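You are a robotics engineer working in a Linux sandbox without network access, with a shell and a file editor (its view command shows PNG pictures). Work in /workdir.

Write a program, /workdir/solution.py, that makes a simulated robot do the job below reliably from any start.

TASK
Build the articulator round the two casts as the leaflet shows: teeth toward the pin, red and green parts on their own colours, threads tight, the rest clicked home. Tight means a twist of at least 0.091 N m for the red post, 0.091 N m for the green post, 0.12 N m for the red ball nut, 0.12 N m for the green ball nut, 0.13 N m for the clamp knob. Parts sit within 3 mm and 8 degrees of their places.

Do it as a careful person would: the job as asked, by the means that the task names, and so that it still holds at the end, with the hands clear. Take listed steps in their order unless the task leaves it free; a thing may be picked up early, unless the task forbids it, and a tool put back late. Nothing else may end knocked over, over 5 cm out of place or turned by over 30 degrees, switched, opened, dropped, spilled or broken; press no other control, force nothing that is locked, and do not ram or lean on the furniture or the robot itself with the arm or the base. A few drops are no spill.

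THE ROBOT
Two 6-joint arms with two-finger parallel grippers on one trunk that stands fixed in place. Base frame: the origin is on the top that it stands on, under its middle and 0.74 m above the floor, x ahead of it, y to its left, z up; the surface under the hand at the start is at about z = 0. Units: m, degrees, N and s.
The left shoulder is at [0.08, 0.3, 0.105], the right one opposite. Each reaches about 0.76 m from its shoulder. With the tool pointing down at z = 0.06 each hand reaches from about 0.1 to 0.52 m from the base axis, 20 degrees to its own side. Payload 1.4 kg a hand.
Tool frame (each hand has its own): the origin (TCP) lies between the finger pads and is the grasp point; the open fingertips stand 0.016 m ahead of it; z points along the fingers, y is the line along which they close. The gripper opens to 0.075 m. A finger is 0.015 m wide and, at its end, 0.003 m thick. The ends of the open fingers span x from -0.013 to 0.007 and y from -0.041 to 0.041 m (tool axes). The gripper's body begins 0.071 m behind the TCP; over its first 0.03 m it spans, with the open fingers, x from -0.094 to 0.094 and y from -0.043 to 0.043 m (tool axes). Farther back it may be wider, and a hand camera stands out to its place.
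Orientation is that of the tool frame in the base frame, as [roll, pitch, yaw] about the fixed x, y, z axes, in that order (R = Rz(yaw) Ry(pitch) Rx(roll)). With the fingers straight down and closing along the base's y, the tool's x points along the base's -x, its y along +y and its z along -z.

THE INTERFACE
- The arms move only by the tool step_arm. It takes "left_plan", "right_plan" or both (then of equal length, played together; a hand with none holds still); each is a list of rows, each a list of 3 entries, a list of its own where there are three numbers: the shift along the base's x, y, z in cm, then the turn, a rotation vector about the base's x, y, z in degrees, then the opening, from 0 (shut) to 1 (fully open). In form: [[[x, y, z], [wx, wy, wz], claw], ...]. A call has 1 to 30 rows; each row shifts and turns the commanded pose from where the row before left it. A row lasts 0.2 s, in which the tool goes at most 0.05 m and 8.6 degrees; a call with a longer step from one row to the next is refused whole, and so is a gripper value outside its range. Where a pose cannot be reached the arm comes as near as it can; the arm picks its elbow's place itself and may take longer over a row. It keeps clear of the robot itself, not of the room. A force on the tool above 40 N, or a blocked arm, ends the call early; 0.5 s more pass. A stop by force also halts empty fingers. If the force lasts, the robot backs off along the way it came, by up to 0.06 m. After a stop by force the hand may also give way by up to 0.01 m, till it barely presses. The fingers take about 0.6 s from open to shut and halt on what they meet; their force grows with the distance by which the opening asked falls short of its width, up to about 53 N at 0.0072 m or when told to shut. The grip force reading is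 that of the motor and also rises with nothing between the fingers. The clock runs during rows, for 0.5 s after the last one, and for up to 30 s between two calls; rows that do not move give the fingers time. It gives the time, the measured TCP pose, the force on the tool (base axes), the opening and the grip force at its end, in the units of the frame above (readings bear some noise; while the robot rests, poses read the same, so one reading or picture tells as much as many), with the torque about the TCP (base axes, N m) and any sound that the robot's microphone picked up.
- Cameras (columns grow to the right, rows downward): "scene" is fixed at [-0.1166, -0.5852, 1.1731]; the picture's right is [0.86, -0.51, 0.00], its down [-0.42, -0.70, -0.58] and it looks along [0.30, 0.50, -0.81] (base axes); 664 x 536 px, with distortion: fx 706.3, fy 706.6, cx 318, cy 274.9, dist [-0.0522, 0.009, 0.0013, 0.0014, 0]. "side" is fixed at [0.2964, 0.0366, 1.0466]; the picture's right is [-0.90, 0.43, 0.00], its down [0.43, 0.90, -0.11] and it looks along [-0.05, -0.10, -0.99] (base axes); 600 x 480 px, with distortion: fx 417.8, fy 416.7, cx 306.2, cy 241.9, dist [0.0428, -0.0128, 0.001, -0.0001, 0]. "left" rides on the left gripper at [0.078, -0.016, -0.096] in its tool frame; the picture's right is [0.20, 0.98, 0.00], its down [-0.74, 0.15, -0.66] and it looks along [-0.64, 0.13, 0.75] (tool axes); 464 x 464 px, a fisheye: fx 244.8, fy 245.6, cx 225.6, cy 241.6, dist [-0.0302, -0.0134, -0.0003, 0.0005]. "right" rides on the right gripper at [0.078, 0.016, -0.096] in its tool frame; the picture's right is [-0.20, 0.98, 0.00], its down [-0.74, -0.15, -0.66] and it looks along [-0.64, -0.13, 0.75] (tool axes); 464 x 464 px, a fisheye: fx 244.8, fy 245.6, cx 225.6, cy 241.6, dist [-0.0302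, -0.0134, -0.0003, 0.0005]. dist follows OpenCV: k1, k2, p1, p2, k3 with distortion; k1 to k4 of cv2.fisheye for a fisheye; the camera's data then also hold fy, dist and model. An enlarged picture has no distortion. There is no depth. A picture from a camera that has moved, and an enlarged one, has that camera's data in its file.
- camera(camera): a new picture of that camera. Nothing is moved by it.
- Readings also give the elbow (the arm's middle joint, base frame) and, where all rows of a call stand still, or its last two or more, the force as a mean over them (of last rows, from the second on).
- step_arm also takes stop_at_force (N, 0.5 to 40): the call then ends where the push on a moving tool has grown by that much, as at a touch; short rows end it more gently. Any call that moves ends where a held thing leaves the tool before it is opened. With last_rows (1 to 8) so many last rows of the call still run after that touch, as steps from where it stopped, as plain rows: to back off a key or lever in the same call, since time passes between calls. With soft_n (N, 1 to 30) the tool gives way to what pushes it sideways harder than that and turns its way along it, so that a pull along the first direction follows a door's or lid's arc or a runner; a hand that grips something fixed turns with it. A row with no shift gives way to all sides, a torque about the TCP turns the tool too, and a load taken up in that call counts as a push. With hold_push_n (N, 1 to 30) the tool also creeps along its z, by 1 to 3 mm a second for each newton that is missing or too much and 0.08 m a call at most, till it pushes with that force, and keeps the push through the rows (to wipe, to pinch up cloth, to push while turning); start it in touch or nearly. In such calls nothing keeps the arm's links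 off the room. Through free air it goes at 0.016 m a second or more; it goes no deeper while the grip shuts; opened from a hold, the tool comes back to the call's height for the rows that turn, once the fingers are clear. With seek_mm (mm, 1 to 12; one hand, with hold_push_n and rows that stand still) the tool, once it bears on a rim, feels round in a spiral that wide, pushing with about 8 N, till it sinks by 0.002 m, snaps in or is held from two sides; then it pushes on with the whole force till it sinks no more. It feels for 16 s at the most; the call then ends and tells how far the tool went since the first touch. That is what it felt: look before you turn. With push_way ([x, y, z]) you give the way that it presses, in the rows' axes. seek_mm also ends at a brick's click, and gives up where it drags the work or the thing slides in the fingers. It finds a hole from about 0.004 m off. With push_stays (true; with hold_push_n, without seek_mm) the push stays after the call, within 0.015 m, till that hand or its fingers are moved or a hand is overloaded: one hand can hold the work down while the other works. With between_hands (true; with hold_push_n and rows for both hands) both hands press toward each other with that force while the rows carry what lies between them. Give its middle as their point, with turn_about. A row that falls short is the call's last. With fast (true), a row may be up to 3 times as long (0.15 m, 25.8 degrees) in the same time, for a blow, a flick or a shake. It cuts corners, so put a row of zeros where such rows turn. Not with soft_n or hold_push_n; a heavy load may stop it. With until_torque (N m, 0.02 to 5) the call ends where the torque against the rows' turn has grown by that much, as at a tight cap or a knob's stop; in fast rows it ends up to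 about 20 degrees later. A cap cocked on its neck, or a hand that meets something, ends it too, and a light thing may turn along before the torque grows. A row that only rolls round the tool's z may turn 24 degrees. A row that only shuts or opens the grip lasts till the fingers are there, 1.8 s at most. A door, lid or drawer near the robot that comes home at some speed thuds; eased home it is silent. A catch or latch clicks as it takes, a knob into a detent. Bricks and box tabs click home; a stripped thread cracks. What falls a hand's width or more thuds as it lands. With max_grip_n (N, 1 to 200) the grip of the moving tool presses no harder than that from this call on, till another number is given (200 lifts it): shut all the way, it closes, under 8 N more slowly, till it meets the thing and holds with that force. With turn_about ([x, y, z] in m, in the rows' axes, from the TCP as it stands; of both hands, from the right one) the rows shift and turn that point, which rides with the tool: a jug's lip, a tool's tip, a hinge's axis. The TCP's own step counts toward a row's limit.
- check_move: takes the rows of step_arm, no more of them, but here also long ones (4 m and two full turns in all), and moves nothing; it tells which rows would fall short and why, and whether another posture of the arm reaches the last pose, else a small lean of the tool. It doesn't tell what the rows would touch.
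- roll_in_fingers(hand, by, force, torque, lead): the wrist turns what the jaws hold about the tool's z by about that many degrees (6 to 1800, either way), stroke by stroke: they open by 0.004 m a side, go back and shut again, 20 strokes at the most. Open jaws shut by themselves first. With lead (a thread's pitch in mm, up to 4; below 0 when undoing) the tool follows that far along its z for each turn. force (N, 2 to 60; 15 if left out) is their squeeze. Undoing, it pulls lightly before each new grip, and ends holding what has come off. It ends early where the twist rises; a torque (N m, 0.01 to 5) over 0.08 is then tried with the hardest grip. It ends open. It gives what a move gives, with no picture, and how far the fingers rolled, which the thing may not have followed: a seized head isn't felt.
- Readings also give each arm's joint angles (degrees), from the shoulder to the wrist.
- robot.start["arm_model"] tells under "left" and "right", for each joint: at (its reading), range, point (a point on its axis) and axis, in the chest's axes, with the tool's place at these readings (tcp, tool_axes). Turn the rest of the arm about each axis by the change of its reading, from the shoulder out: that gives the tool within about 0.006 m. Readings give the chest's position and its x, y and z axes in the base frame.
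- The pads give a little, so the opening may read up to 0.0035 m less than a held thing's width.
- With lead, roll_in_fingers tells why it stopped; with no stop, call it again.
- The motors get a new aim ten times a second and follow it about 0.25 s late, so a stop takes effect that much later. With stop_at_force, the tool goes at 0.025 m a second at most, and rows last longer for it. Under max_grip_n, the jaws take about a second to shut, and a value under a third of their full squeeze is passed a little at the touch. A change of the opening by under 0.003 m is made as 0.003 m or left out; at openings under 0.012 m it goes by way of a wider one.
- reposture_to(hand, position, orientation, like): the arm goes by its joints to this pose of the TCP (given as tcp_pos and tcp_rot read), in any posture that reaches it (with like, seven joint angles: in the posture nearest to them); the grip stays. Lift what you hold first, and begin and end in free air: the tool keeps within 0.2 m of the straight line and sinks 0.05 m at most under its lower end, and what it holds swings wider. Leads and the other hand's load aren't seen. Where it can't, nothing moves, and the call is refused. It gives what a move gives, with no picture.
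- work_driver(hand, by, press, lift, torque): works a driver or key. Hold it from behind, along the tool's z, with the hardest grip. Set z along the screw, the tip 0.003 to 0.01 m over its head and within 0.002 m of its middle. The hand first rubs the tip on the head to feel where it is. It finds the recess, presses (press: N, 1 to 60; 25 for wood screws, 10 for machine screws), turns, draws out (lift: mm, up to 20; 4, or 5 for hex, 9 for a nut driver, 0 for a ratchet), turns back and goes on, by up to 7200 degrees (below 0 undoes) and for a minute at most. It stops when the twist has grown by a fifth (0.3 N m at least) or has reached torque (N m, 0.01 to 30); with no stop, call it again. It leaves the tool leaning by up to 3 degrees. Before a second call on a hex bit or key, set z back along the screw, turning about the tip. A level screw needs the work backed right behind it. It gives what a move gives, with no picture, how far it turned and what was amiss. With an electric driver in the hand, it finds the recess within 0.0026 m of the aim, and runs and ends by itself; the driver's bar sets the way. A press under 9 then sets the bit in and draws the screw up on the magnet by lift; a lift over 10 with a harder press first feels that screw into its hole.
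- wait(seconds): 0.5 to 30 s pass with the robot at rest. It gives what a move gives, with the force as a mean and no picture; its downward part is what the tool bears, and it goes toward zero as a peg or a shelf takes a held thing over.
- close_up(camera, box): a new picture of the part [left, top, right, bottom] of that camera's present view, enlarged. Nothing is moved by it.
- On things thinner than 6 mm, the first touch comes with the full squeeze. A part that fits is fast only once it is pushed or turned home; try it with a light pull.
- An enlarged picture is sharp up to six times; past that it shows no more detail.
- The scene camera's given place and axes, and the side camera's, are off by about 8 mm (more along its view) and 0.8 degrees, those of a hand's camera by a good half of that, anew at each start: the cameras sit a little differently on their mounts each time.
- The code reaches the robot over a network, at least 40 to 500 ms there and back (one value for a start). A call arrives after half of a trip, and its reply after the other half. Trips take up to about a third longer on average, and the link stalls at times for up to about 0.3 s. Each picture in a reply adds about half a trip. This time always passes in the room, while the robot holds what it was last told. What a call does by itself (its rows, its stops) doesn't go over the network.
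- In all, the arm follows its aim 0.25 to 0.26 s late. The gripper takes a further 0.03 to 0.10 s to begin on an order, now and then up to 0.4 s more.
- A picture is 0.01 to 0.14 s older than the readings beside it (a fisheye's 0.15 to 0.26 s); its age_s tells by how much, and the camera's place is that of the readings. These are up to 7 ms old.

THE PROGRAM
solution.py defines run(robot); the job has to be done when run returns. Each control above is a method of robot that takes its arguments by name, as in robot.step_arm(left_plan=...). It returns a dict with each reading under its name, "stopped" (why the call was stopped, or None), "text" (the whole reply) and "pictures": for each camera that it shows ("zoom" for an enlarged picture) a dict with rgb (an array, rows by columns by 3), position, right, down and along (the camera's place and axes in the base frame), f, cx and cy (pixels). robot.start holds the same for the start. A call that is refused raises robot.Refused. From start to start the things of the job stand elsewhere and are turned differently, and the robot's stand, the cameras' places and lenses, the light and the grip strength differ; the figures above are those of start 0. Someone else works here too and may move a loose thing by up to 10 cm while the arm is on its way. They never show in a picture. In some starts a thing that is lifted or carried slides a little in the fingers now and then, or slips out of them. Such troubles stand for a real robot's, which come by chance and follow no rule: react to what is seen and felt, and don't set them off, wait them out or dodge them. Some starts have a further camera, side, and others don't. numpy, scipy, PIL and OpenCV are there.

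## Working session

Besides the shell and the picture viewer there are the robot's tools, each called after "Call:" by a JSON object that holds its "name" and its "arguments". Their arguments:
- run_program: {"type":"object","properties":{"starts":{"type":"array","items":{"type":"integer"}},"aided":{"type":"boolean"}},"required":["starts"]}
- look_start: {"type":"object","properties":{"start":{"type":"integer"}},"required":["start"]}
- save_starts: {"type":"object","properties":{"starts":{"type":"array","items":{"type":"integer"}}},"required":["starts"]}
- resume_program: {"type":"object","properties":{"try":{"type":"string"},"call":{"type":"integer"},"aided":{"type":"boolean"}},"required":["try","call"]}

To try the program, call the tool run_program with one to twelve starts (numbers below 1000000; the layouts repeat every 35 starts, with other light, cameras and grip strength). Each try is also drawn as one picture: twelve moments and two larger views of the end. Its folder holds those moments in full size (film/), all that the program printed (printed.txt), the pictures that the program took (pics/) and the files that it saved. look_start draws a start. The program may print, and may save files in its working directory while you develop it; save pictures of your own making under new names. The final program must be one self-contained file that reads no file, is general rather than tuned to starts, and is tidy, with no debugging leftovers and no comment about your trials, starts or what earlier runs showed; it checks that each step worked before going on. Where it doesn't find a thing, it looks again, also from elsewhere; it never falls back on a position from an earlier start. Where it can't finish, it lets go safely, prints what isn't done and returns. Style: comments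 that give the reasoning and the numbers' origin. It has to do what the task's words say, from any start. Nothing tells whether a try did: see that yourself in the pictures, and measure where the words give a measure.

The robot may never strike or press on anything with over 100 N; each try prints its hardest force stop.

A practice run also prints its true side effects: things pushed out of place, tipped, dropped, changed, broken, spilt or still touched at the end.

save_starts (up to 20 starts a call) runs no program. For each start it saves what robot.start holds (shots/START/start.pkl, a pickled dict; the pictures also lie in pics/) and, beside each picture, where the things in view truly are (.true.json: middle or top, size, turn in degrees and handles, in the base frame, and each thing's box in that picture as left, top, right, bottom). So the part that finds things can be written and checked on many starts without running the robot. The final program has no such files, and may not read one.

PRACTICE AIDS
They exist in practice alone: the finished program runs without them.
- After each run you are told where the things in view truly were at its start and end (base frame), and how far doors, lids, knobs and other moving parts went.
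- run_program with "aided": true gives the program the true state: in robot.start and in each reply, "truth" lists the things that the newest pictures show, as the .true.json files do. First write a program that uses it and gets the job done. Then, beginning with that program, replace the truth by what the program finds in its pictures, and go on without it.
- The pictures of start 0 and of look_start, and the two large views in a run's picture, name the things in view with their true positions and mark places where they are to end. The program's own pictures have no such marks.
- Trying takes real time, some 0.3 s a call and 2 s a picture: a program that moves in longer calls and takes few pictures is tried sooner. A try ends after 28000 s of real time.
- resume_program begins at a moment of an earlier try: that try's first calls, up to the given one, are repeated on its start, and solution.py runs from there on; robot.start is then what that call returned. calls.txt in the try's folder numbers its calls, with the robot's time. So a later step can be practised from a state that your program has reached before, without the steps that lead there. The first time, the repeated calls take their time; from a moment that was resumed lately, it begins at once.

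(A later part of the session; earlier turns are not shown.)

```bash
cd /workdir; cat src/40_view*
```

```text
# ======================================================================================
# Pictures, and fitting shapes to them by their edges.
# ======================================================================================

def ramp(value, low, high):
    return np.clip((value - low) / (high - low), 0, 1)


def sample(image, u, v):
    """Bilinear samples of an image at two equally shaped 2-D arrays of pixel places."""
    return cv2.remap(image, u.astype(np.float32), v.astype(np.float32), cv2.INTER_LINEAR,
                     borderMode=cv2.BORDER_REPLICATE)


def neutral_colour(rgb):
    """The colour that this camera gives to grey: the bench fills most of a whole picture."""
    pixels = rgb.reshape(-1, 3)[::7].astype(float)
    pixels = pixels[pixels.mean(1) > np.percentile(pixels.mean(1), 55)]
    return np.median(pixels / pixels.mean(1, keepdims=True), 0)


def in_sight(eye, points, spheres):
    """Which points have none of the spheres between them and the eye."""
    sights, centres = points - eye, spheres[:, :3] - eye
    along = unit(sights) @ centres.T
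    return ~(((centres ** 2).sum(1) - along ** 2 < spheres[:, 3] ** 2) & (along > 0)
             & (along < np.linalg.norm(sights, axis=1)[:, None])).any(1)


class View:
    """A picture without distortion. It is of use till its camera is next moved."""

    def __init__(self, rgb, focal, centre, camera, neutral, blur=0.7):
        self.focal, self.centre, self.camera = focal, np.asarray(centre, float), camera
        self.size = np.array(rgb.shape[1::-1])
        self.image = cv2.GaussianBlur(rgb.astype(np.float32), (0, 0), blur) / np.float32(neutral)
        self.maps, self.valid, self.blockers = {}, None, np.zeros((0, 4))

    @property
    def T(self):
        return self.camera.T

    def project(self, points):
        local = apply(inv(self.T), points)
        return self.centre + self.focal * local[..., :2] / np.maximum(local[..., 2:], 1e-3)

    def rays(self, pixels):
        """Directions through pixels, scaled to unit depth."""
        flat = (np.asarray(pixels) - self.centre) / self.focal
        return np.concatenate([flat, np.ones_like(flat[..., :1])], -1) @ self.T[:3, :3].T

    def on_level(self, pixels, z):
        rays, eye = self.rays(pixels), self.T[:3, 3]
        return eye + rays * ((z - eye[2]) / np.minimum(rays[..., 2:], -1e-6))

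    def shows(self, pixels, border=3):
        return ((pixels >= border) & (pixels < self.size - 1 - border)).all(-1)

    def unblocked(self, points):
        return in_sight(self.T[:3, 3], points, self.blockers)

    def likeness(self, colour):
        """How well each pixel suits a colour class, from 0 to 1."""
        if "hsv" not in self.maps:
            hue, saturation, value = cv2.split(cv2.cvtColor(self.image, cv2.COLOR_RGB2HSV))
            # Grain gives dark pixels a false colour, so their saturation counts for less.
            self.maps["hsv"] = hue, saturation * value / (value + 10), value
        if colour not in self.maps:
            hue, saturation, value = self.maps["hsv"]
            if colour in PAINTS:
                middle, width, least = PAINTS[colour]
                off = np.abs((hue - middle + 180) % 360 - 180)
                like = ramp(off, 1.5 * width, 0.8 * width) * ramp(saturation, 0.7 * least, 1.3 * least)
            elif colour == BLACK:                       # it may shine nearly as bright as the bench
                like = ramp(saturation, 0.34, 0.18) * ramp(value / np.percentile(value[::4, ::4], 80), 1.0, 0.65)
            elif colour in (WHITE, STEEL):              # the thin shadow beside a part is much darker
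                like = ramp(saturation, 0.34, 0.18) * ramp(value / (cv2.blur(value, (31, 31)) + 1), 0.33, 0.55)
            else:
                like = np.ones_like(hue)
            self.maps[colour] = like.astype(np.float32)
        return self.maps[colour]

    def shade(self):
        """Brightness against that of the bench nearby."""
        if "shade" not in self.maps:
            self.likeness(ANY)
            _, saturation, value = self.maps["hsv"]
            coarse, grey = value[::8, ::8], saturation[::8, ::8] < 0.15
            level = np.median(coarse[grey]) if grey.any() else 128.0
            local = ndimage.median_filter(np.where(grey & (coarse > 0.45 * level), coarse, level), 15)
            self.maps["shade"] = value / (cv2.resize(local.astype(np.float32), value.shape[::-1]) + 1)
        return self.maps["shade"]

    def face_likeness(self, colour):
        """As likeness(), but stricter on black and white: it is for the middle of a face."""
        if colour == BLACK:
            return self.likeness(colour) * ramp(self.shade(), 0.9, 0.7)
        if colour == WHITE:
            return self.likeness(colour) * ramp(self.shade(), 0.6, 0.95)
        return self.likeness(colour)

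    def plain_edges(self):
        """The pixels of edges that have no paint beside them."""
        if "plain" not in self.maps:
            grey = cv2.GaussianBlur(self.image.mean(2), (0, 0), 1.0)
            slope = cv2.magnitude(cv2.Sobel(grey, -1, 1, 0), cv2.Sobel(grey, -1, 0, 1)) / 4 / (grey + 30)
            self.maps["plain"] = ramp(slope, 0.04, 0.08) * cv2.erode(self.likeness(STEEL) + self.likeness(BLACK),
                                                                     np.ones((5, 5))).clip(0, 1)
        return self.maps["plain"]

    def steps(self, colour, lone, shrink):
        """For a coarse search: 16 maps, one for each direction, of how well a place suits an edge that
        has the colour in that direction and, if lone, not in the other. They are shrunk by a factor."""
        def shrunk(image):
            return cv2.resize(image, None, fx=1 / shrink, fy=1 / shrink, interpolation=cv2.INTER_AREA)
        if ("slopes", shrink) not in self.maps:
            image = shrunk(self.image)
            du, dv = (cv2.Sobel(image, -1, 1 - k, k) / 4 / (image.mean(2, keepdims=True) + 30) for k in (0, 1))
            uu, uv, vv = (du * du).sum(2), (du * dv).sum(2), (dv * dv).sum(2)
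            squares = [c * c * uu + 2 * c * s * uv + s * s * vv for c, s in circle(1, 16)[:8].tolist()]
            self.maps["slopes", shrink] = [square / (square + 0.09 ** 2) * ramp(square / (uu + vv + 1e-9), 0.6, 0.9)
                                           for square in squares]
        if (colour, lone, shrink) not in self.maps:
            like, maps = shrunk(self.likeness(colour)), []
            for k, (c, s) in enumerate(circle(1.6, 16)):
                ahead, behind = (cv2.warpAffine(like, np.array([[1, 0, -g * c], [0, 1, -g * s]]), like.shape[::-1])
                                 for g in (1, -1))
                suits = self.maps["slopes", shrink][k % 8] * (0.15 + 0.85 * ahead)
                if lone and colour in PAINTS:
                    suits *= 1 - 0.7 * behind
                maps.append(cv2.GaussianBlur(cv2.dilate(suits, np.ones((3, 3))), (3, 3), 0.8))
            self.maps[colour, lone, shrink] = (np.array(maps) * 255).astype(np.uint8)
        return self.maps[colour, lone, shrink]


def first_hit(bodies, eye, rays):
    """Depth, colour class and body number of what each ray meets first."""
    depth = np.full(len(rays), np.inf)
    colour, number = np.full(len(rays), NONE), np.full(len(rays), -1)
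    directions = unit(rays)
    for n, body in enumerate(bodies):
        T, shape = body.T, body.shape
        middle = apply(T, shape.middle) - eye
        near = np.flatnonzero(middle @ middle - (directions @ middle) ** 2 < shape.radius ** 2)
        if len(near):
            t, piece = shape.cast((eye - T[:3, 3]) @ T[:3, :3], rays[near] @ T[:3, :3])
            nearer = t < depth[near]
            which = near[nearer]
            depth[which], colour[which], number[which] = t[nearer], shape.colours[piece[nearer]], n
    return depth, colour, number


class Edges:
    """Samples, a few pixels apart, of the edges of one body that a view should show."""

    BESIDE = 2.5                                        # px: past the blur of an edge

    def __init__(self, view, body, bodies, spacing=5.0, everywhere=False, blocked=True):
        self.view, self.body, self.swell = view, body, 0.0
        T, camera = body.T, view.T
        eye = camera[:3, 3]
        points, tangents = body.shape.outline((eye - T[:3, 3]) @ T[:3, :3])
        world = apply(T, points)
        pixels = view.project(world)
        along = view.project(world + tangents @ T[:3, :3].T * EDGE_STEP * MM) - pixels
        length = np.linalg.norm(along, axis=1)
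        depth = (world - eye) @ camera[:3, 2]
        self.scale = view.focal / max(depth.mean(), 0.05)           # pixels to the metre
        keep = np.diff(np.floor(np.cumsum(np.minimum(length, spacing)) / spacing), prepend=0) > 0
        keep = np.flatnonzero(keep & (view.shows(pixels) | everywhere) & (depth > 0.02))
        met = first_hit(bodies, eye, view.rays(pixels[keep]))[0]
        keep = keep[(met > depth[keep] - 0.7 * MM) & (view.unblocked(world[keep]) if blocked else True)]
        self.points, self.pixels = points[keep], pixels[keep]
        self.normals = unit(along[keep][:, ::-1] * (1, -1))
        beside = np.r_[self.pixels - self.BESIDE * self.normals, self.pixels + self.BESIDE * self.normals]
        met, colour, number = (a.reshape(2, -1) for a in first_hit(bodies, eye, view.rays(beside)))
        self.colours = colour
        # Where only the shading changes, the light may well hide the edge.
        jump, own = np.diff(np.minimum(met, 9), axis=0)[0], 1.0 * (number == bodies.index(body))
        self.plain = (colour[0] != colour[1]) | (np.abs(jump) > 6 * MM)
        self.outward = np.where(own[0] != own[1], own[0] - own[1], np.sign(jump) * (np.abs(jump) > 3 * MM))
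        self.due = np.where(self.plain, 1.0, 0.25).astype(np.float32)

    def slide(self, shifts, shrink):
        """How well the edges suit the picture when moved by each of the shifts (in shrunk pixels)."""
        painted = np.isin(self.colours, list(PAINTS)) * 2 + (self.colours > ANY)
        side = (painted[1] >= painted[0]).astype(int)
        colours, lone = np.maximum(self.colours[side, np.arange(len(side))], ANY), self.colours[0] != self.colours[1]
        toward = self.normals * (2 * side - 1)[:, None]
        direction = np.round(np.arctan2(toward[:, 1], toward[:, 0]) * 8 / math.pi).astype(int) % 16
        places = np.round((self.pixels + 0.5) / shrink - 0.5).astype(int)
        total = np.zeros(len(shifts), np.float32)
        for colour, alone in set(zip(colours.tolist(), lone.tolist())):
            rows, maps = (colours == colour) & (lone == alone), self.view.steps(colour, alone, shrink)
            u, v = ((places[rows, k, None] + shifts[:, k]).clip(0, maps.shape[2 - k] - 1) for k in (0, 1))
            total += self.due[rows] @ maps[direction[rows, None], v, u]
        return total / (255 * max(self.due.sum(), 1))

    def measure(self, reach):
        """Keeps the three best steps in the picture along each normal, within reach pixels."""
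        view, count = self.view, len(self.points)
        if not count:
            self.offsets = self.quality = np.zeros((0, 3))
            return
        steps = np.arange(-reach - 2, reach + 3)
        u, v = (self.pixels[:, k, None] + self.normals[:, k, None] * steps for k in (0, 1))
        du, dv = -1.5 * self.normals[:, 1:], 1.5 * self.normals[:, :1]
        before, profile, after = (sample(view.image, u + k * du, v + k * dv) for k in (-1, 0, 1))
        sideways = np.linalg.norm(after - before, axis=2)[:, 1:-1] * 2 / 3
        profile = (before + profile + after) / 3
        slope = np.linalg.norm(profile[:, 2:] - profile[:, :-2], axis=2)
        contrast = slope / (profile[:, 1:-1].mean(2) + 30)
        quality = contrast ** 2 / (contrast ** 2 + 0.09 ** 2)       # grain alone gives about 0.03
        quality *= ramp(sideways / (slope + 1e-6), 1.0, 0.45)
        u, v = u[:, 1:-1], v[:, 1:-1]
        for side, sign in ((0, -1), (1, 1)):
            du, dv = (sign * self.BESIDE * self.normals[:, k, None] for k in (0, 1))
            own, other = self.colours[side], self.colours[1 - side]
            for colour in set(own.tolist()) - {NONE, ANY}:
                rows = own == colour
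                # Seen at a glancing angle, as near an outline, paint shines grey; so look farther in too.
                near, *far = (sample(view.likeness(colour), (u + k * du)[rows], (v + k * dv)[rows])
                              for k in (1, 3, max(3, 2 * MM * self.scale / self.BESIDE)))
                quality[rows] *= 0.15 + 0.85 * np.maximum(near, 0.7 * np.maximum(*far))
                rows &= other == NONE
                if colour in PAINTS and rows.any():                 # an outline has that paint on one side only
                    quality[rows] *= 1 - 0.7 * sample(view.likeness(colour), (u - du)[rows], (v - dv)[rows])
        left, here, right = slope[:, :-2], slope[:, 1:-1], slope[:, 2:]
        quality = quality[:, 1:-1] * ((here >= left) & (here > right))
        offsets = steps[2:-2] + 0.5 * (right - left) / np.maximum(2 * here - left - right, 1e-6)
        best = np.argsort(-quality * np.exp(-0.5 * (steps[2:-2] / reach) ** 2), 1)[:, :3]
        self.quality = np.take_along_axis(quality, best, 1)
        self.offsets = np.take_along_axis(offsets, best, 1).clip(-reach - 1, reach + 1)

    def misses(self, tolerance):
        """For the present poses: world points, their misses in pixels, and how far to trust these."""
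        world = apply(self.body.T, self.points)
        moved = ((self.view.project(world) - self.pixels) * self.normals).sum(1)
        misses = self.offsets - moved[:, None]
        trust = self.quality / (1 + ((misses - self.swell) / tolerance) ** 2) ** 2
        best = trust.argmax(1)[:, None]
        return world, np.take_along_axis(misses, best, 1)[:, 0], np.take_along_axis(trust, best, 1)[:, 0]

    def support(self, tolerance=2.0):
        """How much of the edges that must show was found, and how much there is of them."""
        return self.due @ self.misses(tolerance)[2], self.due.sum()

    def equations(self, tolerance):
        """Normal equations for a twist of the body against the camera."""
        world, miss, trust = self.misses(tolerance)
        camera = self.view.T
        local = apply(inv(camera), world)
        scale = self.view.focal / local[:, 2]
        across = (self.normals * local[:, :2]).sum(1) / local[:, 2]
        gradient = (np.c_[self.normals, -across] * scale[:, None]) @ camera[:3, :3].T
        # Blur and the shapes' own errors make a body seem some 0.3 mm fatter or longer than it is, which
        # must not be taken for its being nearer. These two unknowns are eliminated again at the end.
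        spokes = world - world.mean(0)
        swelling = np.c_[self.outward * scale, (gradient * spokes).sum(1) / (spokes.std(0).max() + MM)] * 0.3 * MM
        rows = np.c_[gradient, np.cross(world, gradient), swelling]
        # Rounded corners and the shapes' own errors are alike all along an edge, so a sample counts as
        # good to a pixel or 0.25 mm at best, and no body for more than 60 samples.
        weight = trust * np.where(self.plain, 1, 0.6)
        weight /= max(1, weight.sum() / 60) * np.maximum(max(1, 0.5 * tolerance), 0.25 * MM * scale) ** 2
        matrix, pull = (rows.T * weight) @ rows, (rows.T * weight) @ miss
        solver = np.linalg.inv(matrix[6:, 6:] + np.eye(2))
        self.swell = swelling @ (solver @ pull[6:]).clip(-1.5, 1.5)[:, None]
        return matrix[:6, :6] - matrix[:6, 6:] @ solver @ matrix[6:, :6], pull[:6] - matrix[:6, 6:] @ solver @ pull[6:]


def square_of(reach, step=1):
    line = np.arange(-(reach // step), reach // step + 1) * step
    return np.stack(np.meshgrid(line, line), -1).reshape(-1, 2)


def catch(belief, view, group, bodies):
    """Evidence of where in the picture a group of bodies is, from sliding their edges as far as the
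    first of them is in doubt."""
    body, camera = group[0], view.T
    middle = apply(body.T, body.shape.middle)
    local = apply(inv(camera), middle)
    local[2] = max(local[2], 0.05)
    gradient = np.c_[np.eye(2), -local[:2] / local[2]] @ camera[:3, :3].T * view.focal / local[2]
    doubt = gradient @ belief.doubt(body, view.camera, middle)[:3, :3] @ gradient.T + np.eye(2)
    reach = 3.5 * math.sqrt(np.linalg.eigvalsh(doubt)[1])
    sets = [Edges(view, member, bodies, 8.0) for member in group] if reach > 9 else []
    count = sum(len(edges.points) for edges in sets)
    if count < 8:
        return []
    shrink = int(np.clip(round(0.6 * MM * view.focal / local[2]), 2, 4))
    shifts = square_of(min(int(reach / shrink), 70))
    far = ((shifts @ np.linalg.inv(doubt)) * shifts).sum(1) * shrink ** 2
    shifts, far = shifts[far < 16], far[far < 16]
    scores = sum(edges.slide(shifts, shrink) * len(edges.points) for edges in sets) / count
    shift = shifts[np.argmax(scores - 0.004 * far)] * shrink
    rows = np.c_[gradient, np.cross(middle, gradient)] @ (belief.twists(body) - belief.twists(view.camera))
    return [(rows, np.eye(2) / shrink ** 2, shift / shrink ** 2)]


def fit(belief, view, group, others=(), reach=10, slide=True, rounds=1):
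    """Proposes the belief that lays the edges of a group of bodies on those in a view; others only
    hide them. Returns for each how much of its edges was found, and how much of them should show."""
    bodies = list(group) + [body for body in others if body not in group]
    belief.propose(catch(belief, view, group, bodies) if slide else [])
    for reach in [reach] * rounds + [6] * (reach > 9) + [4, 3]:
        sets = [Edges(view, body, bodies, 5.0 if reach < 8 else 7.0) for body in group]
        for edges in sets:
            edges.measure(reach)
        for tolerance in np.array([0.8, 0.55, 0.4, 0.4]) * reach:
            belief.propose([(belief.twists(edges.body) - belief.twists(view.camera), *edges.equations(tolerance))
                            for edges in sets if len(edges.points)])
    return np.array([edges.support() for edges in sets])
```

```bash
cd /workdir; cat src/50_arm* src/60_find*
```

```text
# ======================================================================================
# Moving an arm. Joint angles are true ones, as believed, unless they are called readings.
# ======================================================================================

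FULL_OPENING = 0.075
# Fitted to the logged aims, readings and forces of many moves: the stiffness of the joints (N m per
# radian), how far a sliding joint trails its aim (give or take 0.2 degrees), and how much farther
# joints 2 to 4 do for each N m that they bear.
STIFFNESS = np.array([80, 80, 80, 10, 10, 10])
LAG = np.array([0.53, 0.38, 0.5, 0.72, 0.88, 0.82]) * DEG
LAG_UNDER_LOAD = np.array([0.125, 0.125, 0.45]) * DEG
CLOSE_ENOUGH = np.array([0.06, 0.1, 0.1, 0.07, 0.08, 0.2]) * DEG       # about the readings' noise


def read_pose(reply, side):
    return pose(reply[side + "_tcp_pos"], Rotation.from_euler("xyz", reply[side + "_tcp_rot"], degrees=True).as_matrix())


def joint_line(*stations, step=2 * DEG):
    return np.vstack([stations[0]] + [np.linspace(a, b, 2 + int(np.abs(b - a).max() / step))[1:]
                                      for a, b in zip(stations, stations[1:])])


class Arm:
    def __init__(self, robot, belief, side):
        self.robot, self.belief, self.side = robot, belief, side
        self.aim = read_pose(robot.start, side)         # the commanded pose, which the rows count from
        self.wrist = Wrist(side, inverse(side, self.aim))
        belief.add(self.wrist, Wrist.SPREAD)
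        self.camera = Camera(robot, belief, side, self.wrist)
        self.fingers = [Body(finger(way), np.eye(4), self.wrist) for way in (-1, 1)]
        self.opening, self.load, self.held_width, self.clicks = FULL_OPENING, None, 0.0, 0
        self.partner = None
        self.extra_lags = np.zeros((2, 6))              # learned, for joints that turn backward and forward
        # Turned to its own side and drawn up, it is out of the other's way and of the fixed cameras'.
        self.parking = np.array([95 if side == "left" else -95, -25, 94, 80, 0, 0]) * DEG
        self.note(robot.start)

    def note(self, reply):
        self.reply, self.width = reply, reply[self.side + "_gripper_width"]
        self.force, self.torque = (np.array(reply[self.side + name]) for name in ("_wrist_force", "_torque"))
        self.clicks += any(sound in reply.get("text", "") for sound in ("snap", "click"))
        self.belief.move_arm(self.wrist, inverse(self.side, read_pose(reply, self.side)))
        for body, way in zip(self.fingers, (-1, 1)):
            body.value = pose(Y * way * self.width / 2)

    def spheres(self, q):
        """Its bulk in a posture, without the thin blades of the fingers."""
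        fingers = finger_spheres(self.width)
        hand = np.vstack([fingers[fingers[:, 3] > 0.012], hand_spheres(self.side)])
        return np.vstack([placed(forward(self.side, q), hand), link_spheres(self.side, q)])

    def ends(self, q):
        """The fingers and what they carry, in one posture or a stack of them."""
        spheres = finger_spheres(max(self.width, self.opening))
        if self.load is not None:
            spheres = np.vstack([spheres, placed(self.load.value, self.load.shape.spheres)])
        return placed(forward(self.side, q), spheres)

    def reading_for(self, q):
        return q - self.wrist.error(q - self.wrist.error(q))

    def room(self, q):
        """As joint_room(), for the readings that go with these angles."""
        return joint_room(q - self.wrist.value[:6])

    def send(self, aims, **options):
        """Plays one row for each of the joint aims. Tells whether all of them were carried out."""
        rows, longest = [], 3 if options.get("fast") else 1
        for q in aims:
            T = forward(self.side, np.clip(q, JOINT_LOW, JOINT_HIGH))
            step = difference(T, self.aim)
            count = 1 + int(max(np.linalg.norm(step[:3]) / 0.048, np.linalg.norm(step[3:]) / (8.4 * DEG)) / longest)
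            rows += [[(step[:3] * 100 / count).tolist(), (step[3:] / DEG / count).tolist(),
                      self.opening / FULL_OPENING]] * count
            self.aim = T
        for first in range(0, len(rows), 30):
            self.note(self.robot.step_arm(**{self.side + "_plan": rows[first:first + 30]}, **options))
            self.partner.note(self.reply)               # an arm at rest creeps, by some millimetres a minute
            if self.reply["stopped"] or "out of reach" in self.reply["text"]:
                self.regain_aim()
                return False
        return True

    def regain_aim(self):
        """After a call that ended early the commanded pose is known only if the reply tells of it."""
        reply, self.aim = self.reply, read_pose(self.reply, self.side)
        if "now the measured one" not in reply["text"]:
            try:
                self.note(self.robot.reposture_to(hand=self.side, position=reply[self.side + "_tcp_pos"],
                                                  orientation=reply[self.side + "_tcp_rot"],
                                                  like=reply[self.side + "_joint angles"]))
            except self.robot.Refused:
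                pass

    def lead(self):
        return inverse(self.side, self.aim) - self.wrist.reading

    def lag(self, way, q=None):
        """How far the aim must be ahead for the joints to slide in the ways given by signs."""
        lag = LAG + np.where(way > 0, self.extra_lags[1], self.extra_lags[0])
        lag[1:4] += LAG_UNDER_LOAD * np.abs(weight_torques(self.wrist.reading if q is None else q))
        return way * lag

    def resting_lead(self):
        """The lead that is farthest from making any joint slide."""
        return (self.lag(np.ones(6)) + self.lag(-np.ones(6))) / 2

    def learn_lags(self, turned):
        """Friction differs with the start, the posture and the load. In free air a joint that has just
        turned shows its lag, and one that has not shows how large that is at least."""
        for row, way in enumerate((-1, 1)):
            excess = way * (self.lead() - self.lag(np.full(6, way)))
            self.extra_lags[row] += np.where(turned * way > 0.2 * DEG, 0.6 * excess, np.maximum(excess, 0))
        self.extra_lags = self.extra_lags.clip(-1.2 * LAG, 1.5 * LAG)

    def follow(self, path, speed=0.045, push=None, **options):
        """Moves along a dense joint path, speed metres a row at most and gently at both ends. With push,
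        a point and a force, the hand is in touch with something."""
        readings = np.array([self.wrist.reading] + [self.reading_for(q) for q in path[1:]])
        poses = forward(self.side, readings)
        steps = np.array([difference(b, a) for a, b in zip(poses, poses[1:])])
        # The longest turn of a row, 8.6 degrees, counts as much as its longest shift, 0.05 m.
        lengths = np.maximum(np.linalg.norm(steps[:, :3], axis=1), np.linalg.norm(steps[:, 3:], axis=1) / 3.1) + 1e-9
        gone = np.cumsum(lengths) - lengths / 2
        rows = np.r_[0, np.cumsum(lengths / np.minimum(speed, 0.004 + 0.7 * np.minimum(gone, lengths.sum() - gone)))]
        times = np.linspace(0, rows[-1], 2 + int(rows[-1]))
        readings = np.stack([np.interp(times, rows, column) for column in readings.T], 1)
        aims, way, run = [], np.zeros(6), np.zeros(6)
        for before, after in zip(readings, readings[1:]):
            way = np.where(np.abs(after - before) > 0.02 * DEG, np.sign(after - before), way)
            run = np.maximum(run * way, 0) * way + after - before
            aims.append(after + self.lag(way, after) + (self.bias_for(*push, after + self.wrist.error(after)) if push else 0))
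        done = self.send(aims + aims[-1:], **options)
        if done and not push:
            self.learn_lags(run + self.wrist.reading - readings[-1])
        return done

    def line_to(self, T):
        """The joint path that takes the tool straight to T, leaning it only where it must."""
        start = self.wrist.T
        step = difference(T, start)
        count = 2 + int(max(np.linalg.norm(step[:3]) / (3 * MM), np.linalg.norm(step[3:]) / (2 * DEG)))
        poses = np.array([nudged(start, step * share) for share in np.linspace(0, 1, count)])
        path = inverse(self.side, poses)
        if self.room(path[1:]).min() < 0:
            path = np.where(self.room(path)[:, None] < 0, inverse_leaning(self.side, poses), path)
        if np.isnan(path).any():
            raise Setback("the arm does not reach")
        return path

    def point_jacobian(self, point, q=None):
        q = self.wrist.q if q is None else q
        matrix = jacobian(self.side, q)
        matrix[:3] += np.cross(matrix[3:].T, point - forward(self.side, q)[:3, 3]).T
        return matrix

    def fine_turns(self, point, shift, turn):
        """The turns of four joints that shift a point of the hand and turn it about the vertical. Joint 2
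        makes the last way down; the others are the wrist's, which run smoothly, unless it leans far."""
        matrix, options = self.point_jacobian(point)[[0, 1, 2, 5]], []
        for joints, price in (([1, 3, 4, 5], 1), ([1, 2, 4, 5], 3), ([0, 1, 3, 5], 3), ([0, 1, 2, 5], 5)):
            solver = np.linalg.pinv(matrix[:, joints])
            turns = np.zeros(6)
            turns[joints] = solver @ np.r_[shift, turn]
            options.append((price * np.linalg.norm(solver[:, :3]), turns))
        return min(options, key=lambda option: option[0])[1]

    def bias_for(self, point, force, q=None):
        """How far the aim must lie beyond the joints for a point of the hand to exert a force."""
        return self.point_jacobian(point, q)[:3].T @ force / STIFFNESS

    def creep(self, turns):
        """Turns joints by small angles, watching the readings; the others are left at rest."""
        goal, way = self.wrist.reading + turns, np.sign(turns)
        for _ in range(4):
            before = self.wrist.reading
            way *= (goal - before) * way > CLOSE_ENOUGH
            if not way.any():
                break
            self.send([np.where(way, goal + self.lag(way), before + self.resting_lead())] * 2)
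            self.learn_lags(self.wrist.reading - before)
        self.relax()

    def sink(self, angle, bias=0.0):
        """Lowers the hand by joint 2 alone, so that friction holds the others where they were set."""
        second = np.eye(6)[1]
        start = self.wrist.reading + np.where(second, self.lag(second * np.sign(angle)), self.resting_lead())
        aims = [start + second * angle * share for share in np.linspace(0, 1, 3 + int(abs(angle) / (0.5 * DEG)))[1:]]
        return self.send(aims + [aims[-1] + bias / 2, aims[-1] + bias])

    def relax(self):
        self.send([self.wrist.reading + self.resting_lead()])

    def ease_off(self):
        """Takes a push away gently, so that the hand does not spring."""
        rest = self.resting_lead()
        self.send([self.wrist.reading + rest + (self.lead() - rest) * share for share in (0.7, 0.4, 0.1, -0.1)])
        self.relax()

    def set_grip(self, opening, **options):
        self.opening = float(opening)
        return self.send([inverse(self.side, self.aim)], **options)


# ======================================================================================
# Finding parts. A picture is redrawn as if the camera looked straight down, so that a part looks
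# much the same wherever it lies, and the edges of each way that it can lie are slid over it.
# ======================================================================================

PLAN_SCALE = 0.7 * MM                                   # per pixel on the bench


def from_above(view, centre, half):
    """The square round a point of the bench, as the same eye would see it looking straight down."""
    eye, size = view.T[:3, 3], round(2 * half / PLAN_SCALE)
    camera = Node(inv(view.T) @ pose(eye, TOOL_DOWN), view.camera)
    focal = eye[2] / PLAN_SCALE
    middle = size / 2 - ((centre - eye) @ TOOL_DOWN)[:2] / PLAN_SCALE
    grid = np.stack(np.meshgrid(np.arange(size), np.arange(size)), -1)
    ground = eye + np.dstack([(grid - middle) / focal, np.ones((size, size))]) @ TOOL_DOWN * eye[2]
    source = view.project(ground.reshape(-1, 3)).reshape(size, size, 2)
    above = View(sample(view.image, source[..., 0], source[..., 1]), focal, middle, camera, 1.0, blur=0.4)
    coarse = ground[::6, ::6]
    seen = view.unblocked(coarse.reshape(-1, 3)).reshape(coarse.shape[:2]) & (coarse[..., 0] > BENCH_EDGE)
    above.valid = view.shows(source) & (cv2.resize(seen.astype(np.uint8), (size, size)) > 0)
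    return above


def silhouette(project, bodies, shape, margin):
    """The pixels of a picture of that shape which bodies cover, grown by a margin."""
    mask = np.zeros(shape, np.uint8)
    for body in bodies:
        T = body.T
        for corners in body.shape.corners:
            cv2.fillConvexPoly(mask, cv2.convexHull(project(apply(T, corners)).round().astype(np.int32)), 1)
    return cv2.dilate(mask, np.ones((2 * margin + 1, 2 * margin + 1))) > 0


def colour_match(view, body, others):
    """How well the faces of a body, away from their edges, have the colours that they should."""
    corners = view.project(apply(body.T, body.shape.hull))
    low, high = corners.min(0).clip(0, view.size - 9), corners.max(0).clip(9, view.size)
    step = max(1.5, math.sqrt(np.prod(high - low)) / 24)
    u, v = np.meshgrid(np.arange(low[0], high[0], step), np.arange(low[1], high[1], step))
    _, colours, numbers = first_hit([body, *others], view.T[:3, 3], view.rays(np.c_[u.ravel(), v.ravel()]))
    colours = np.where(numbers == 0, colours, NONE).reshape(u.shape)
    total = weight = 0.0
    for colour in set(colours.ravel().tolist()) - {NONE, ANY}:
        inside = ndimage.binary_erosion(colours == colour)
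        if inside.sum() > 3:                            # small faces count for more than their area
            total += math.sqrt(inside.sum()) * sample(view.face_likeness(colour), u, v)[inside].mean()
            weight += math.sqrt(inside.sum())
    return total / weight if weight else 0.0


def suggestions(above, part, rests, free):
    """Poses of a part that suit a picture from above, the best first. Its middle is sought only where
    the free pixels hold enough of its colour, or of edges if it is as grey as the bench."""
    shape, found = part.shape, []
    shrink = 2 if shape.radius < 0.055 else 4
    content = above.plain_edges() if part.colour in (WHITE, STEEL) else above.face_likeness(part.colour)
    size = round(min(1.5 * shape.radius, 0.035) / PLAN_SCALE) | 1
    likely = (cv2.blur(content * free, (size, size)) > 0.07) & above.valid
    places = np.argwhere(likely[::shrink, ::shrink])[:, ::-1]
    for up in rests if len(places) else ():
        upright = abs(up[2]) > 0.999
        turn = 2 * math.pi / (part.spins if upright else 1)
        # Its rim turns by no more than the edge maps forgive, which is two of their pixels either way.
        count = 1 if upright and part.spins == ROUND else round(turn * shape.radius / (4.5 * shrink * PLAN_SCALE))
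        # Over a window this wide, parallax moves its top against its foot by no more than that either.
        window = min(0.25, 6 * shrink * PLAN_SCALE * above.T[2, 3] / np.ptp(shape.hull @ up))
        windows = (places - places.min(0)) * shrink * PLAN_SCALE // window
        for number in np.unique(windows, axis=0):
            here = places[(windows == number).all(1)]
            middle = (here.min(0) + here.max(0)) // 2
            for T in part.resting(up, np.arange(count) * turn / count):
                mark = apply(T, shape.middle_of(part.colour))
                body = Body(shape, shifted(T, above.on_level(middle * shrink, mark[2]) - mark))
                scores = Edges(above, body, [body], 3.0 * shrink, everywhere=True).slide(here - middle, shrink)
                for _ in range(2):
                    best = here[scores.argmax()]
                    found.append((scores.max(), shifted(T, above.on_level(best * shrink, mark[2]) - mark)))
                    scores[np.abs(here - best).max(1) * shrink * PLAN_SCALE < 0.015] = 0
    found.sort(key=lambda item: -item[0])
    kept = []                                           # no more than three tries at one place
    for score, T in found:
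        middle = apply(T, shape.middle)
        if score > max(0.3, 0.6 * found[0][0]) and sum(np.linalg.norm(middle - other) < 0.015 for other in kept) < 3:
            kept.append(middle)
            yield T


def lies_flat(T):
    return np.abs(T[2, :3]).max() > 0.99


def free_spread(T, place, height):
    """Standard deviations for a part that rests on something. One that leans may lean more or less."""
    return [place, place, height] + [(0.5 if lies_flat(T) else 9) * DEG] * 2 + [8 * DEG]


def lowest_of(part, T):
    return apply(T, part.shape.hull)[:, 2].min()


def slid_to(view, part, T, level):
    """The pose that looks the same in a view, but rests on a surface at that level."""
    sight = view.T[:3, 3] - apply(T, part.shape.middle)
    return shifted(T, sight / sight[2] * (level - lowest_of(part, T)))


def trial(view, part, T, others):
    """Fits a part by itself, from a pose. Returns a score from 0 to 1, and the pose."""
    belief, body = Belief(), Body(part.shape, T)
    belief.add(body, free_spread(T, 2 * MM, 4 * MM))
    (found, count), = fit(belief, view, [body], others, reach=8, slide=False)
    if found < 0.25 * count:
        return 0.0, T
    whole = Edges(view, body, [body], everywhere=True, blocked=False).due.sum()
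    score = found / (0.6 * count + 0.4 * whole + 4) * colour_match(view, body, others)
    return score, slid_to(view, part, body.T, lowest_of(part, T))
```

```bash
cd /workdir; cat src/62_room* src/64_bench*
```

```text
# ======================================================================================
# What else is on the bench. Nothing is known of it but that it is not bare bench: wherever a camera
# sees bare bench, the line of sight is empty, and the rest of the room counts as taken.
# ======================================================================================

BENCH_EDGE = -0.05                                      # the bench begins just behind the arms' plates
TALLEST = 0.16                                          # of the other tools on it, by the scene pictures


def wide_parts(mask, area):
    """The faces of things are smooth too, but they are small and their edges cut them off."""
    mask = cv2.morphologyEx(mask, cv2.MORPH_OPEN, np.ones((3, 3)))
    _, labels, stats, _ = cv2.connectedComponentsWithStats(mask, connectivity=4)
    return mask * (stats[labels, cv2.CC_STAT_AREA] > area)


class Room:
    CELL, LEVEL, TOP = 4 * MM, 8 * MM, 0.4
    LOW, HIGH = np.array([-0.2, -0.95]), np.array([0.9, 0.95])

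    def __init__(self):
        self.shape = tuple(((self.HIGH - self.LOW) / self.CELL).round().astype(int))
        self.grid = (np.dstack(np.indices(self.shape)) + 0.5) * self.CELL + self.LOW
        self.levels = np.arange(0, self.TOP, self.LEVEL)
        self.glimpses, self.heights, self.taken, self.field = [], np.zeros(self.shape), np.zeros(self.shape, bool), None

    def cells(self, points):
        return (points[..., :2] - self.LOW) / self.CELL - 0.5

    def glimpse(self, camera, rgb, blockers):
        """Keeps the smooth grey pixels of a whole picture, till the cameras are calibrated."""
        image = cv2.GaussianBlur(rgb.astype(np.float32) / np.float32(camera.neutral), (0, 0), 1.0)
        grey = image.mean(2)
        slope = cv2.magnitude(cv2.Sobel(image, -1, 1, 0), cv2.Sobel(image, -1, 0, 1)).max(2) / 8 / (grey + 25)
        bare = (slope < 0.02) & (np.ptp(image, axis=2) < 0.16 * (grey + 15)) & (grey > 0.2 * np.percentile(grey, 80))
        reading = camera.wrist and camera.wrist.reading
        self.glimpses.append((camera, reading, bare.astype(np.uint8), blockers))

    def bare_ground(self, glimpse, bodies):
        """The eye of a glimpse, the cells in its view, and those where it saw bench or a known body."""
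        camera, reading, bare, blockers = glimpse
        T = camera.mount.value
        if reading is not None:
            T = forward(camera.name, reading + camera.wrist.error(reading)) @ T
        eye = T[:3, 3]
        local = apply(inv(T), at_height(self.grid.reshape(-1, 2), 0)).reshape(*self.shape, 3)
        pixels = camera.pixels(local[..., :2] / np.maximum(local[..., 2:], 1e-3)).astype(np.float32)

        def shadow(points):
            return self.cells(eye + (points - eye) * eye[2] / np.maximum(eye[2] - points[:, 2:], 0.02))[:, ::-1]
        shown = (local[..., 2] > 0.3 * np.linalg.norm(local, axis=2)) & ((pixels > 0) & (pixels < camera.size)).all(2)
        shown = shown.astype(np.uint8)
        for sphere in blockers[blockers[:, 2] + blockers[:, 3] < eye[2]]:
            rim = sphere[:3] + at_height(circle(sphere[3], 8), 0) @ swing(Z, unit(sphere[:3] - eye)).T
            cv2.fillConvexPoly(shown, cv2.convexHull(shadow(rim).round().astype(np.int32)), 0)
        seen = shown & (cv2.remap(bare, pixels, None, cv2.INTER_NEAREST) | silhouette(shadow, bodies, self.shape, 2))
        return eye, shown, wide_parts(seen, 0.02 / self.CELL ** 2)

    def carve(self, bodies):
        """Works out how high things may stand in each cell."""
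        grounds = [self.bare_ground(glimpse, bodies) for glimpse in self.glimpses]
        shown, seen = (sum(ground[k].astype(float) for ground in grounds) for k in (1, 2))
        # The blank parts of a leaflet look like bench too, but in another place from each eye.
        x, y = np.moveaxis(self.grid, -1, 0)
        floor = wide_parts(np.uint8(seen >= np.maximum((0.3 + 0.22 * ramp(x, 0.36, 0.42)) * shown, 1)), 0.1 / self.CELL ** 2)
        votes = np.zeros((len(self.levels),) + self.shape, np.uint8)
        for eye, _, bare in grounds:
            for level, z in enumerate(self.levels[self.levels < 0.85 * eye[2]]):
                scale = 1 - z / eye[2]
                shrinking = np.c_[scale * np.eye(2), (1 - scale) * self.cells(eye)[::-1]]
                votes[level] += cv2.warpAffine(bare & floor, shrinking, self.shape[::-1], flags=cv2.INTER_NEAREST)
        empty = votes >= 2
        heights = np.where(empty.any(0), self.levels[empty.argmax(0)], self.TOP)
        # No line of sight passes over the leaflets at the back, behind whose foot no bench shows for
        # 0.12 m. They lean away by 30 degrees or so, and are far wider than any gap in that foot.
        hidden = np.array([floor[row - 1] & ~floor[row:row + 30].any(0) for row in range(len(x))]) & (x > 0.37)
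        foot = ndimage.grey_opening(np.where(hidden.any(0), x[hidden.argmax(0), 0], 0.6), 20)
        heights = np.where(x > foot - 0.01, np.maximum(2.2 * (x - foot), 0), np.minimum(heights, TALLEST))
        # Slivers are the shadows of known parts, and the robot's own stand has a shape of its own.
        self.taken = cv2.morphologyEx(np.uint8(heights > 0), cv2.MORPH_OPEN, np.ones((3, 3))) > 0
        stand = (x < 0) | (np.hypot(x, y) < 0.09) | (x < 0.125) & (np.abs(np.abs(y) - 0.3) < 0.125)
        self.heights = np.where(x < 0.125, np.minimum(heights, 0.03), heights) * (self.taken & ~stand)
        self.forget(bodies)

    def outline(self, bodies, margin):
        return silhouette(lambda points: self.cells(points)[:, ::-1], bodies, self.shape, margin)

    def forget(self, parts):
        """Takes known parts and their shadows off the map, and works out the distances from the rest."""
        known = self.outline(parts, 1) & (self.heights < 0.07) | self.outline(parts, 3) & (self.heights < 0.02)
        self.heights[known], self.taken[known] = 0, False
        flat = np.array([cv2.distanceTransform((self.heights <= z).astype(np.uint8), cv2.DIST_L2, 5) for z in self.levels])
        squares = (np.minimum(flat, 25) * self.CELL) ** 2
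        for level in range(len(flat) - 1, 0, -1):
            for drop in range(2, min(level, 12) + 1):
                np.minimum(squares[level], squares[level - drop] + ((drop - 1) * self.LEVEL) ** 2, out=squares[level])
            np.minimum(squares[level], squares[level - 1], out=squares[level])
        self.field = np.sqrt(squares).astype(np.float16)

    def distance(self, points):
        if self.field is None:
            return points[..., 2]
        cells = self.cells(points).round().astype(int).clip(0, np.subtract(self.shape, 1))
        level = (points[..., 2] / self.LEVEL).round().astype(int).clip(0, len(self.field) - 1)
        return np.minimum(points[..., 2], self.field[level, cells[..., 0], cells[..., 1]])


# ======================================================================================
# The bench: all that is known of the parts, kept up to date by looking.
# ======================================================================================

LIKELY, SURE = 0.33, 0.5                                # true parts score 0.5 to 0.85, look-alikes under 0.4
FOUND = 0.36                                            # the share of its edges that shows a part to be there
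TILE = 0.12                                             # half the side of a square that one picture covers
TILES = [np.array([x, y, 0]) for x in (0.045, 0.215, 0.385, 0.53) for y in np.linspace(-0.595, 0.595, 8)]
CAP = 0.02                                              # clearances beyond this are of no interest


def square_around(half):
    return at_height(square_of(1)[[0, 2, 6, 8]] * half, 0)


class Bench:
    def __init__(self, robot):
        self.robot, self.belief, self.room = robot, Belief(), Room()
        self.arms = [Arm(robot, self.belief, side) for side in SIDES]
        self.arms[0].partner, self.arms[1].partner = self.arms[::-1]
        self.fixed = [Camera(robot, self.belief, name) for name in robot.start["pictures"] if name not in SIDES]
        self.parts = kit()
        self.frame, self.rack = self.parts[0], Part("rack", rack(), WOOD, (0, 0, 0))
        # Big parts are sought first, since they calibrate the camera and carry or hide small ones.
        self.things = sorted(self.parts + [self.rack], key=lambda part: (part.small, -part.shape.radius))

    def located(self, but=()):
        return [part for part in self.things if (self.frame if part.home else part).score >= LIKELY and part not in but]

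    def missing(self):
        return [part for part in self.things if part.score < SURE and not part.home]

    def bodies(self, but=()):
        return self.located(but) + [body for arm in self.arms for body in arm.fingers]

    def assembly(self, but=()):
        return [part for part in self.parts if part.home and part not in but]

    def blockers(self, camera):
        """The spheres of the robot that may stand in a camera's way. Fingers have shapes of their own."""
        return np.vstack([STAND_SPHERES, PLATE_SPHERES] + [
            placed(arm.wrist.T, PALM_SPHERES) if camera is arm.camera else arm.spheres(arm.wrist.q) for arm in self.arms])

    def look(self, camera, points, margin=0.0):
        view = camera.look(points, margin)
        if view is not None:
            view.blockers = self.blockers(camera)
        return view

    def glimpse(self, camera):
        rgb = self.robot.camera(camera=camera.name)["pictures"][camera.name]["rgb"]
        self.room.glimpse(camera, rgb, np.vstack([self.blockers(camera)] + [
            placed(arm.wrist.T, finger_spheres(arm.width)) for arm in self.arms]))

    def observe(self, view, group, least=FOUND, **options):
        """Fits a group of bodies to a view, and believes the result if enough of their edges is found.
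        Returns the share found, or None where too little of them is in view to tell."""
        found, count = fit(self.belief, view, group, self.bodies(), **options).sum(0)
        share = found / max(count, 1) * (self.belief.surprise() < 5)
        if count >= 14 and share >= least:
            self.belief.accept()
        else:
            self.belief.reject()
        return share if count >= 14 else None

    def admit(self, view, part, T, score):
        """Takes a pose for a part that was found in a view, and forgets any other."""
        for twin in self.located([part]):
            if twin.name == part.name and np.linalg.norm(twin.T[:3, 3] - T[:3, 3]) < 0.02:
                return
        part.parent, part.value, part.score = None, T, score
        self.belief.add(part, free_spread(T, 0.1, 2 * MM if part.small else 0.5 * MM))
        self.observe(view, [part], least=0.1, reach=5, slide=False)

    def recheck(self, view):
        """Fits the parts that a view should show, and doubts the loose ones that it does not."""
        shown = [part for part in self.located() if part.parent in (None, self.frame) and
                 view.shows(view.project(apply(part.T, part.shape.hull))).mean() > (0.9 if part.small else 0.5)]
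        # All together they place the camera more surely than any one of them does.
        sure = [part for part in shown if part.score >= SURE or part.home]
        if sure and (self.observe(view, sure, least=0.5, rounds=2) or 1) < 0.5 and len(sure) > 2:
            self.doubt_camera(view.camera)
            self.observe(view, sure, least=0.5, rounds=2)
        for part in shown:
            if not part.home:
                self.belief.loosen(part, [1.5 * MM, 1.5 * MM, 0, 0, 0, 1 * DEG])
                share = self.observe(view, [part])
                if share is not None:
                    part.score += 0.4 * (share * colour_match(view, part, self.bodies([part])) - part.score)

    def doubt_camera(self, camera):
        """For when pictures disagree with what was believed: a wrong fit may have misled the filter."""
        if camera.wrist is None:
            self.belief.loosen(camera.mount, np.repeat([4 * MM, 0.4 * DEG], 3))
        else:
            self.belief.loosen(camera.wrist, 0.5 * Wrist.SPREAD)

    def search(self, view, centre, parts, thorough=False):
        """Looks for parts in the square round a point of the bench."""
        above = from_above(view, centre, TILE)
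        for part in parts:
            grey = part.colour in (WHITE, STEEL)
            alike = [other for other in self.located([part]) if other.score >= SURE and not thorough
                     and (grey or part.colour in other.shape.colours)]
            free = above.valid & ~silhouette(above.project, alike, above.valid.shape, 3)
            poses = suggestions(above, part, part.rests if thorough else part.rests[:part.usual], free)
            for T in itertools.islice(poses, 10 if thorough else 5):
                T = self.lifted_clear(view, part, T)
                score, T = trial(view, part, T, self.bodies([part]))
                score *= 0.85 ** sum(np.linalg.norm(dud - T[:3, 3]) < 0.02 for dud in part.duds)
                if score > max(part.score + 0.03, LIKELY):
                    self.admit(view, part, T, score)
                if part.score > 0.62:
                    break

    def lifted_clear(self, view, part, T):
        """A small part that seems to lie within a big one really lies on it, nearer to the eye."""
        middle = apply(T, part.shape.middle)
        slant = (view.T[:3, 3] - middle) / (view.T[2, 3] - middle[2])
        carriers = [other for other in self.located([part]) if not other.small]
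        for rise in (0.016, 0.013, 0.010, 0.008) if part.small else ():
            level = self.level_under(middle + slant * rise, carriers, rise + 0.003)
            if abs(level - rise) < 1.4 * MM:
                return slid_to(view, part, T, level)
        return T

    @staticmethod
    def level_under(point, bodies, height):
        """The height of the first surface that lies under a point, from that height down."""
        return max(0.0, height - first_hit(bodies, np.r_[point[:2], height], -Z[None])[0][0])

    def allow_for_nudge(self, part):
        """Whatever stands loose may have been pushed a little since it was last seen."""
        self.belief.loosen(part, [3 * MM, 3 * MM, 0, 0, 0, 2 * DEG])

    def rest_on_support(self, part):
        """A part that seems to end just above or below a surface rests on it."""
        corners = apply(part.T, part.shape.hull)
        lowest = corners[corners[:, 2].argmin()]
        gap = self.level_under(lowest, self.located([part]), lowest[2] + 4 * MM) - lowest[2]
        if abs(gap) < 3.5 * MM:
            self.belief.state(part, lowest, Z, gap, 0.5 * MM)

    def touching(self, part, shift, reach):
        """The loose parts that come within reach of a part when they are shifted, the nearest first."""
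        gaps = [(part.shape.distance(apply(inv(part.T) @ shifted(other.T, shift), other.shape.spheres[:, :3])).min(), other)
                for other in self.located([part]) if other.parent is None and other.grips is not None
                and (reach or other.small and not part.small)]
        return [other for gap, other in sorted(gaps, key=lambda item: item[0]) if gap < reach]

    def settle(self, part, height=0.0):
        """Takes a part to sit on the articulator, at that height over its seat."""
        part.parent, part.value = self.frame, shifted(part.seat, Z * height)
        play = 0.7 * MM if part.loose else 0.2 * MM
        self.belief.add(part, [play, play, 0.3 * MM + abs(height) / 3, 0.2 * DEG, 0.2 * DEG, play / 0.04])

    def start_afresh(self):
        """Pictures from one place err alike, so they must not add up to a false certainty."""
        self.belief.loosen(self.frame, [1 * MM, 1 * MM, 0, 0, 0, 0.7 * DEG])
        for part in self.assembly([self.frame]):
            self.settle(part)

    def clearance(self, spheres, but=()):
        """The least distance from each list of spheres to the bench and all on it, up to CAP."""
        flat = spheres.reshape(-1, 4)
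        points, radii = flat[:, :3], flat[:, 3]
        gaps = np.minimum(self.room.distance(points) - radii, CAP)
        for body in self.located(but):
            T, shape = body.T, body.shape
            near = np.flatnonzero(((points - apply(T, shape.middle)) ** 2).sum(1) < (shape.radius + radii + CAP) ** 2)
            local = apply(inv(T), points[near])
            outside = np.linalg.norm(np.maximum(np.maximum(shape.low - local, local - shape.high), 0), axis=1)
            close = outside < radii[near] + CAP
            near = near[close]
            if len(near):
                gaps[near] = np.minimum(gaps[near], np.maximum(shape.distance(local[close]), outside[close] - 1e-9) - radii[near])
        return gaps.reshape(spheres.shape[:-1]).min(-1)

    def arm_clearance(self, arm, q, robot, but=()):
        """The same for the hand and links of an arm in a stack of postures, and from the robot's spheres."""
        hand, links = placed(forward(arm.side, q), hand_spheres(arm.side)), link_spheres(arm.side, q)
        outer = np.concatenate([hand, links[:, 4:]], 1)
        own = (np.linalg.norm(hand[:, :, None, :3] - links[:, None, 2:10, :3], axis=3)
               - hand[:, :, None, 3] - links[:, None, 2:10, 3]).min((1, 2))
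        return np.min([self.clearance(outer, but), own, gap_between(outer, robot)], 0)

    def robot_besides(self, arm, q):
        """The spheres of the stand, and of the other arm in a posture."""
        return np.vstack([STAND_SPHERES, PLATE_SPHERES, arm.partner.spheres(q)])

    def moving_clearance(self, arm, q):
        """As arm_clearance(), with the fingers and what they carry, and the other arm where it is."""
        other = arm.partner
        robot = np.vstack([self.robot_besides(arm, other.wrist.q), other.ends(other.wrist.q)])
        ends = arm.ends(q)
        return np.min([self.arm_clearance(arm, q, robot, [arm.load]), self.clearance(ends, [arm.load]),
                       gap_between(ends, robot)], 0)
```

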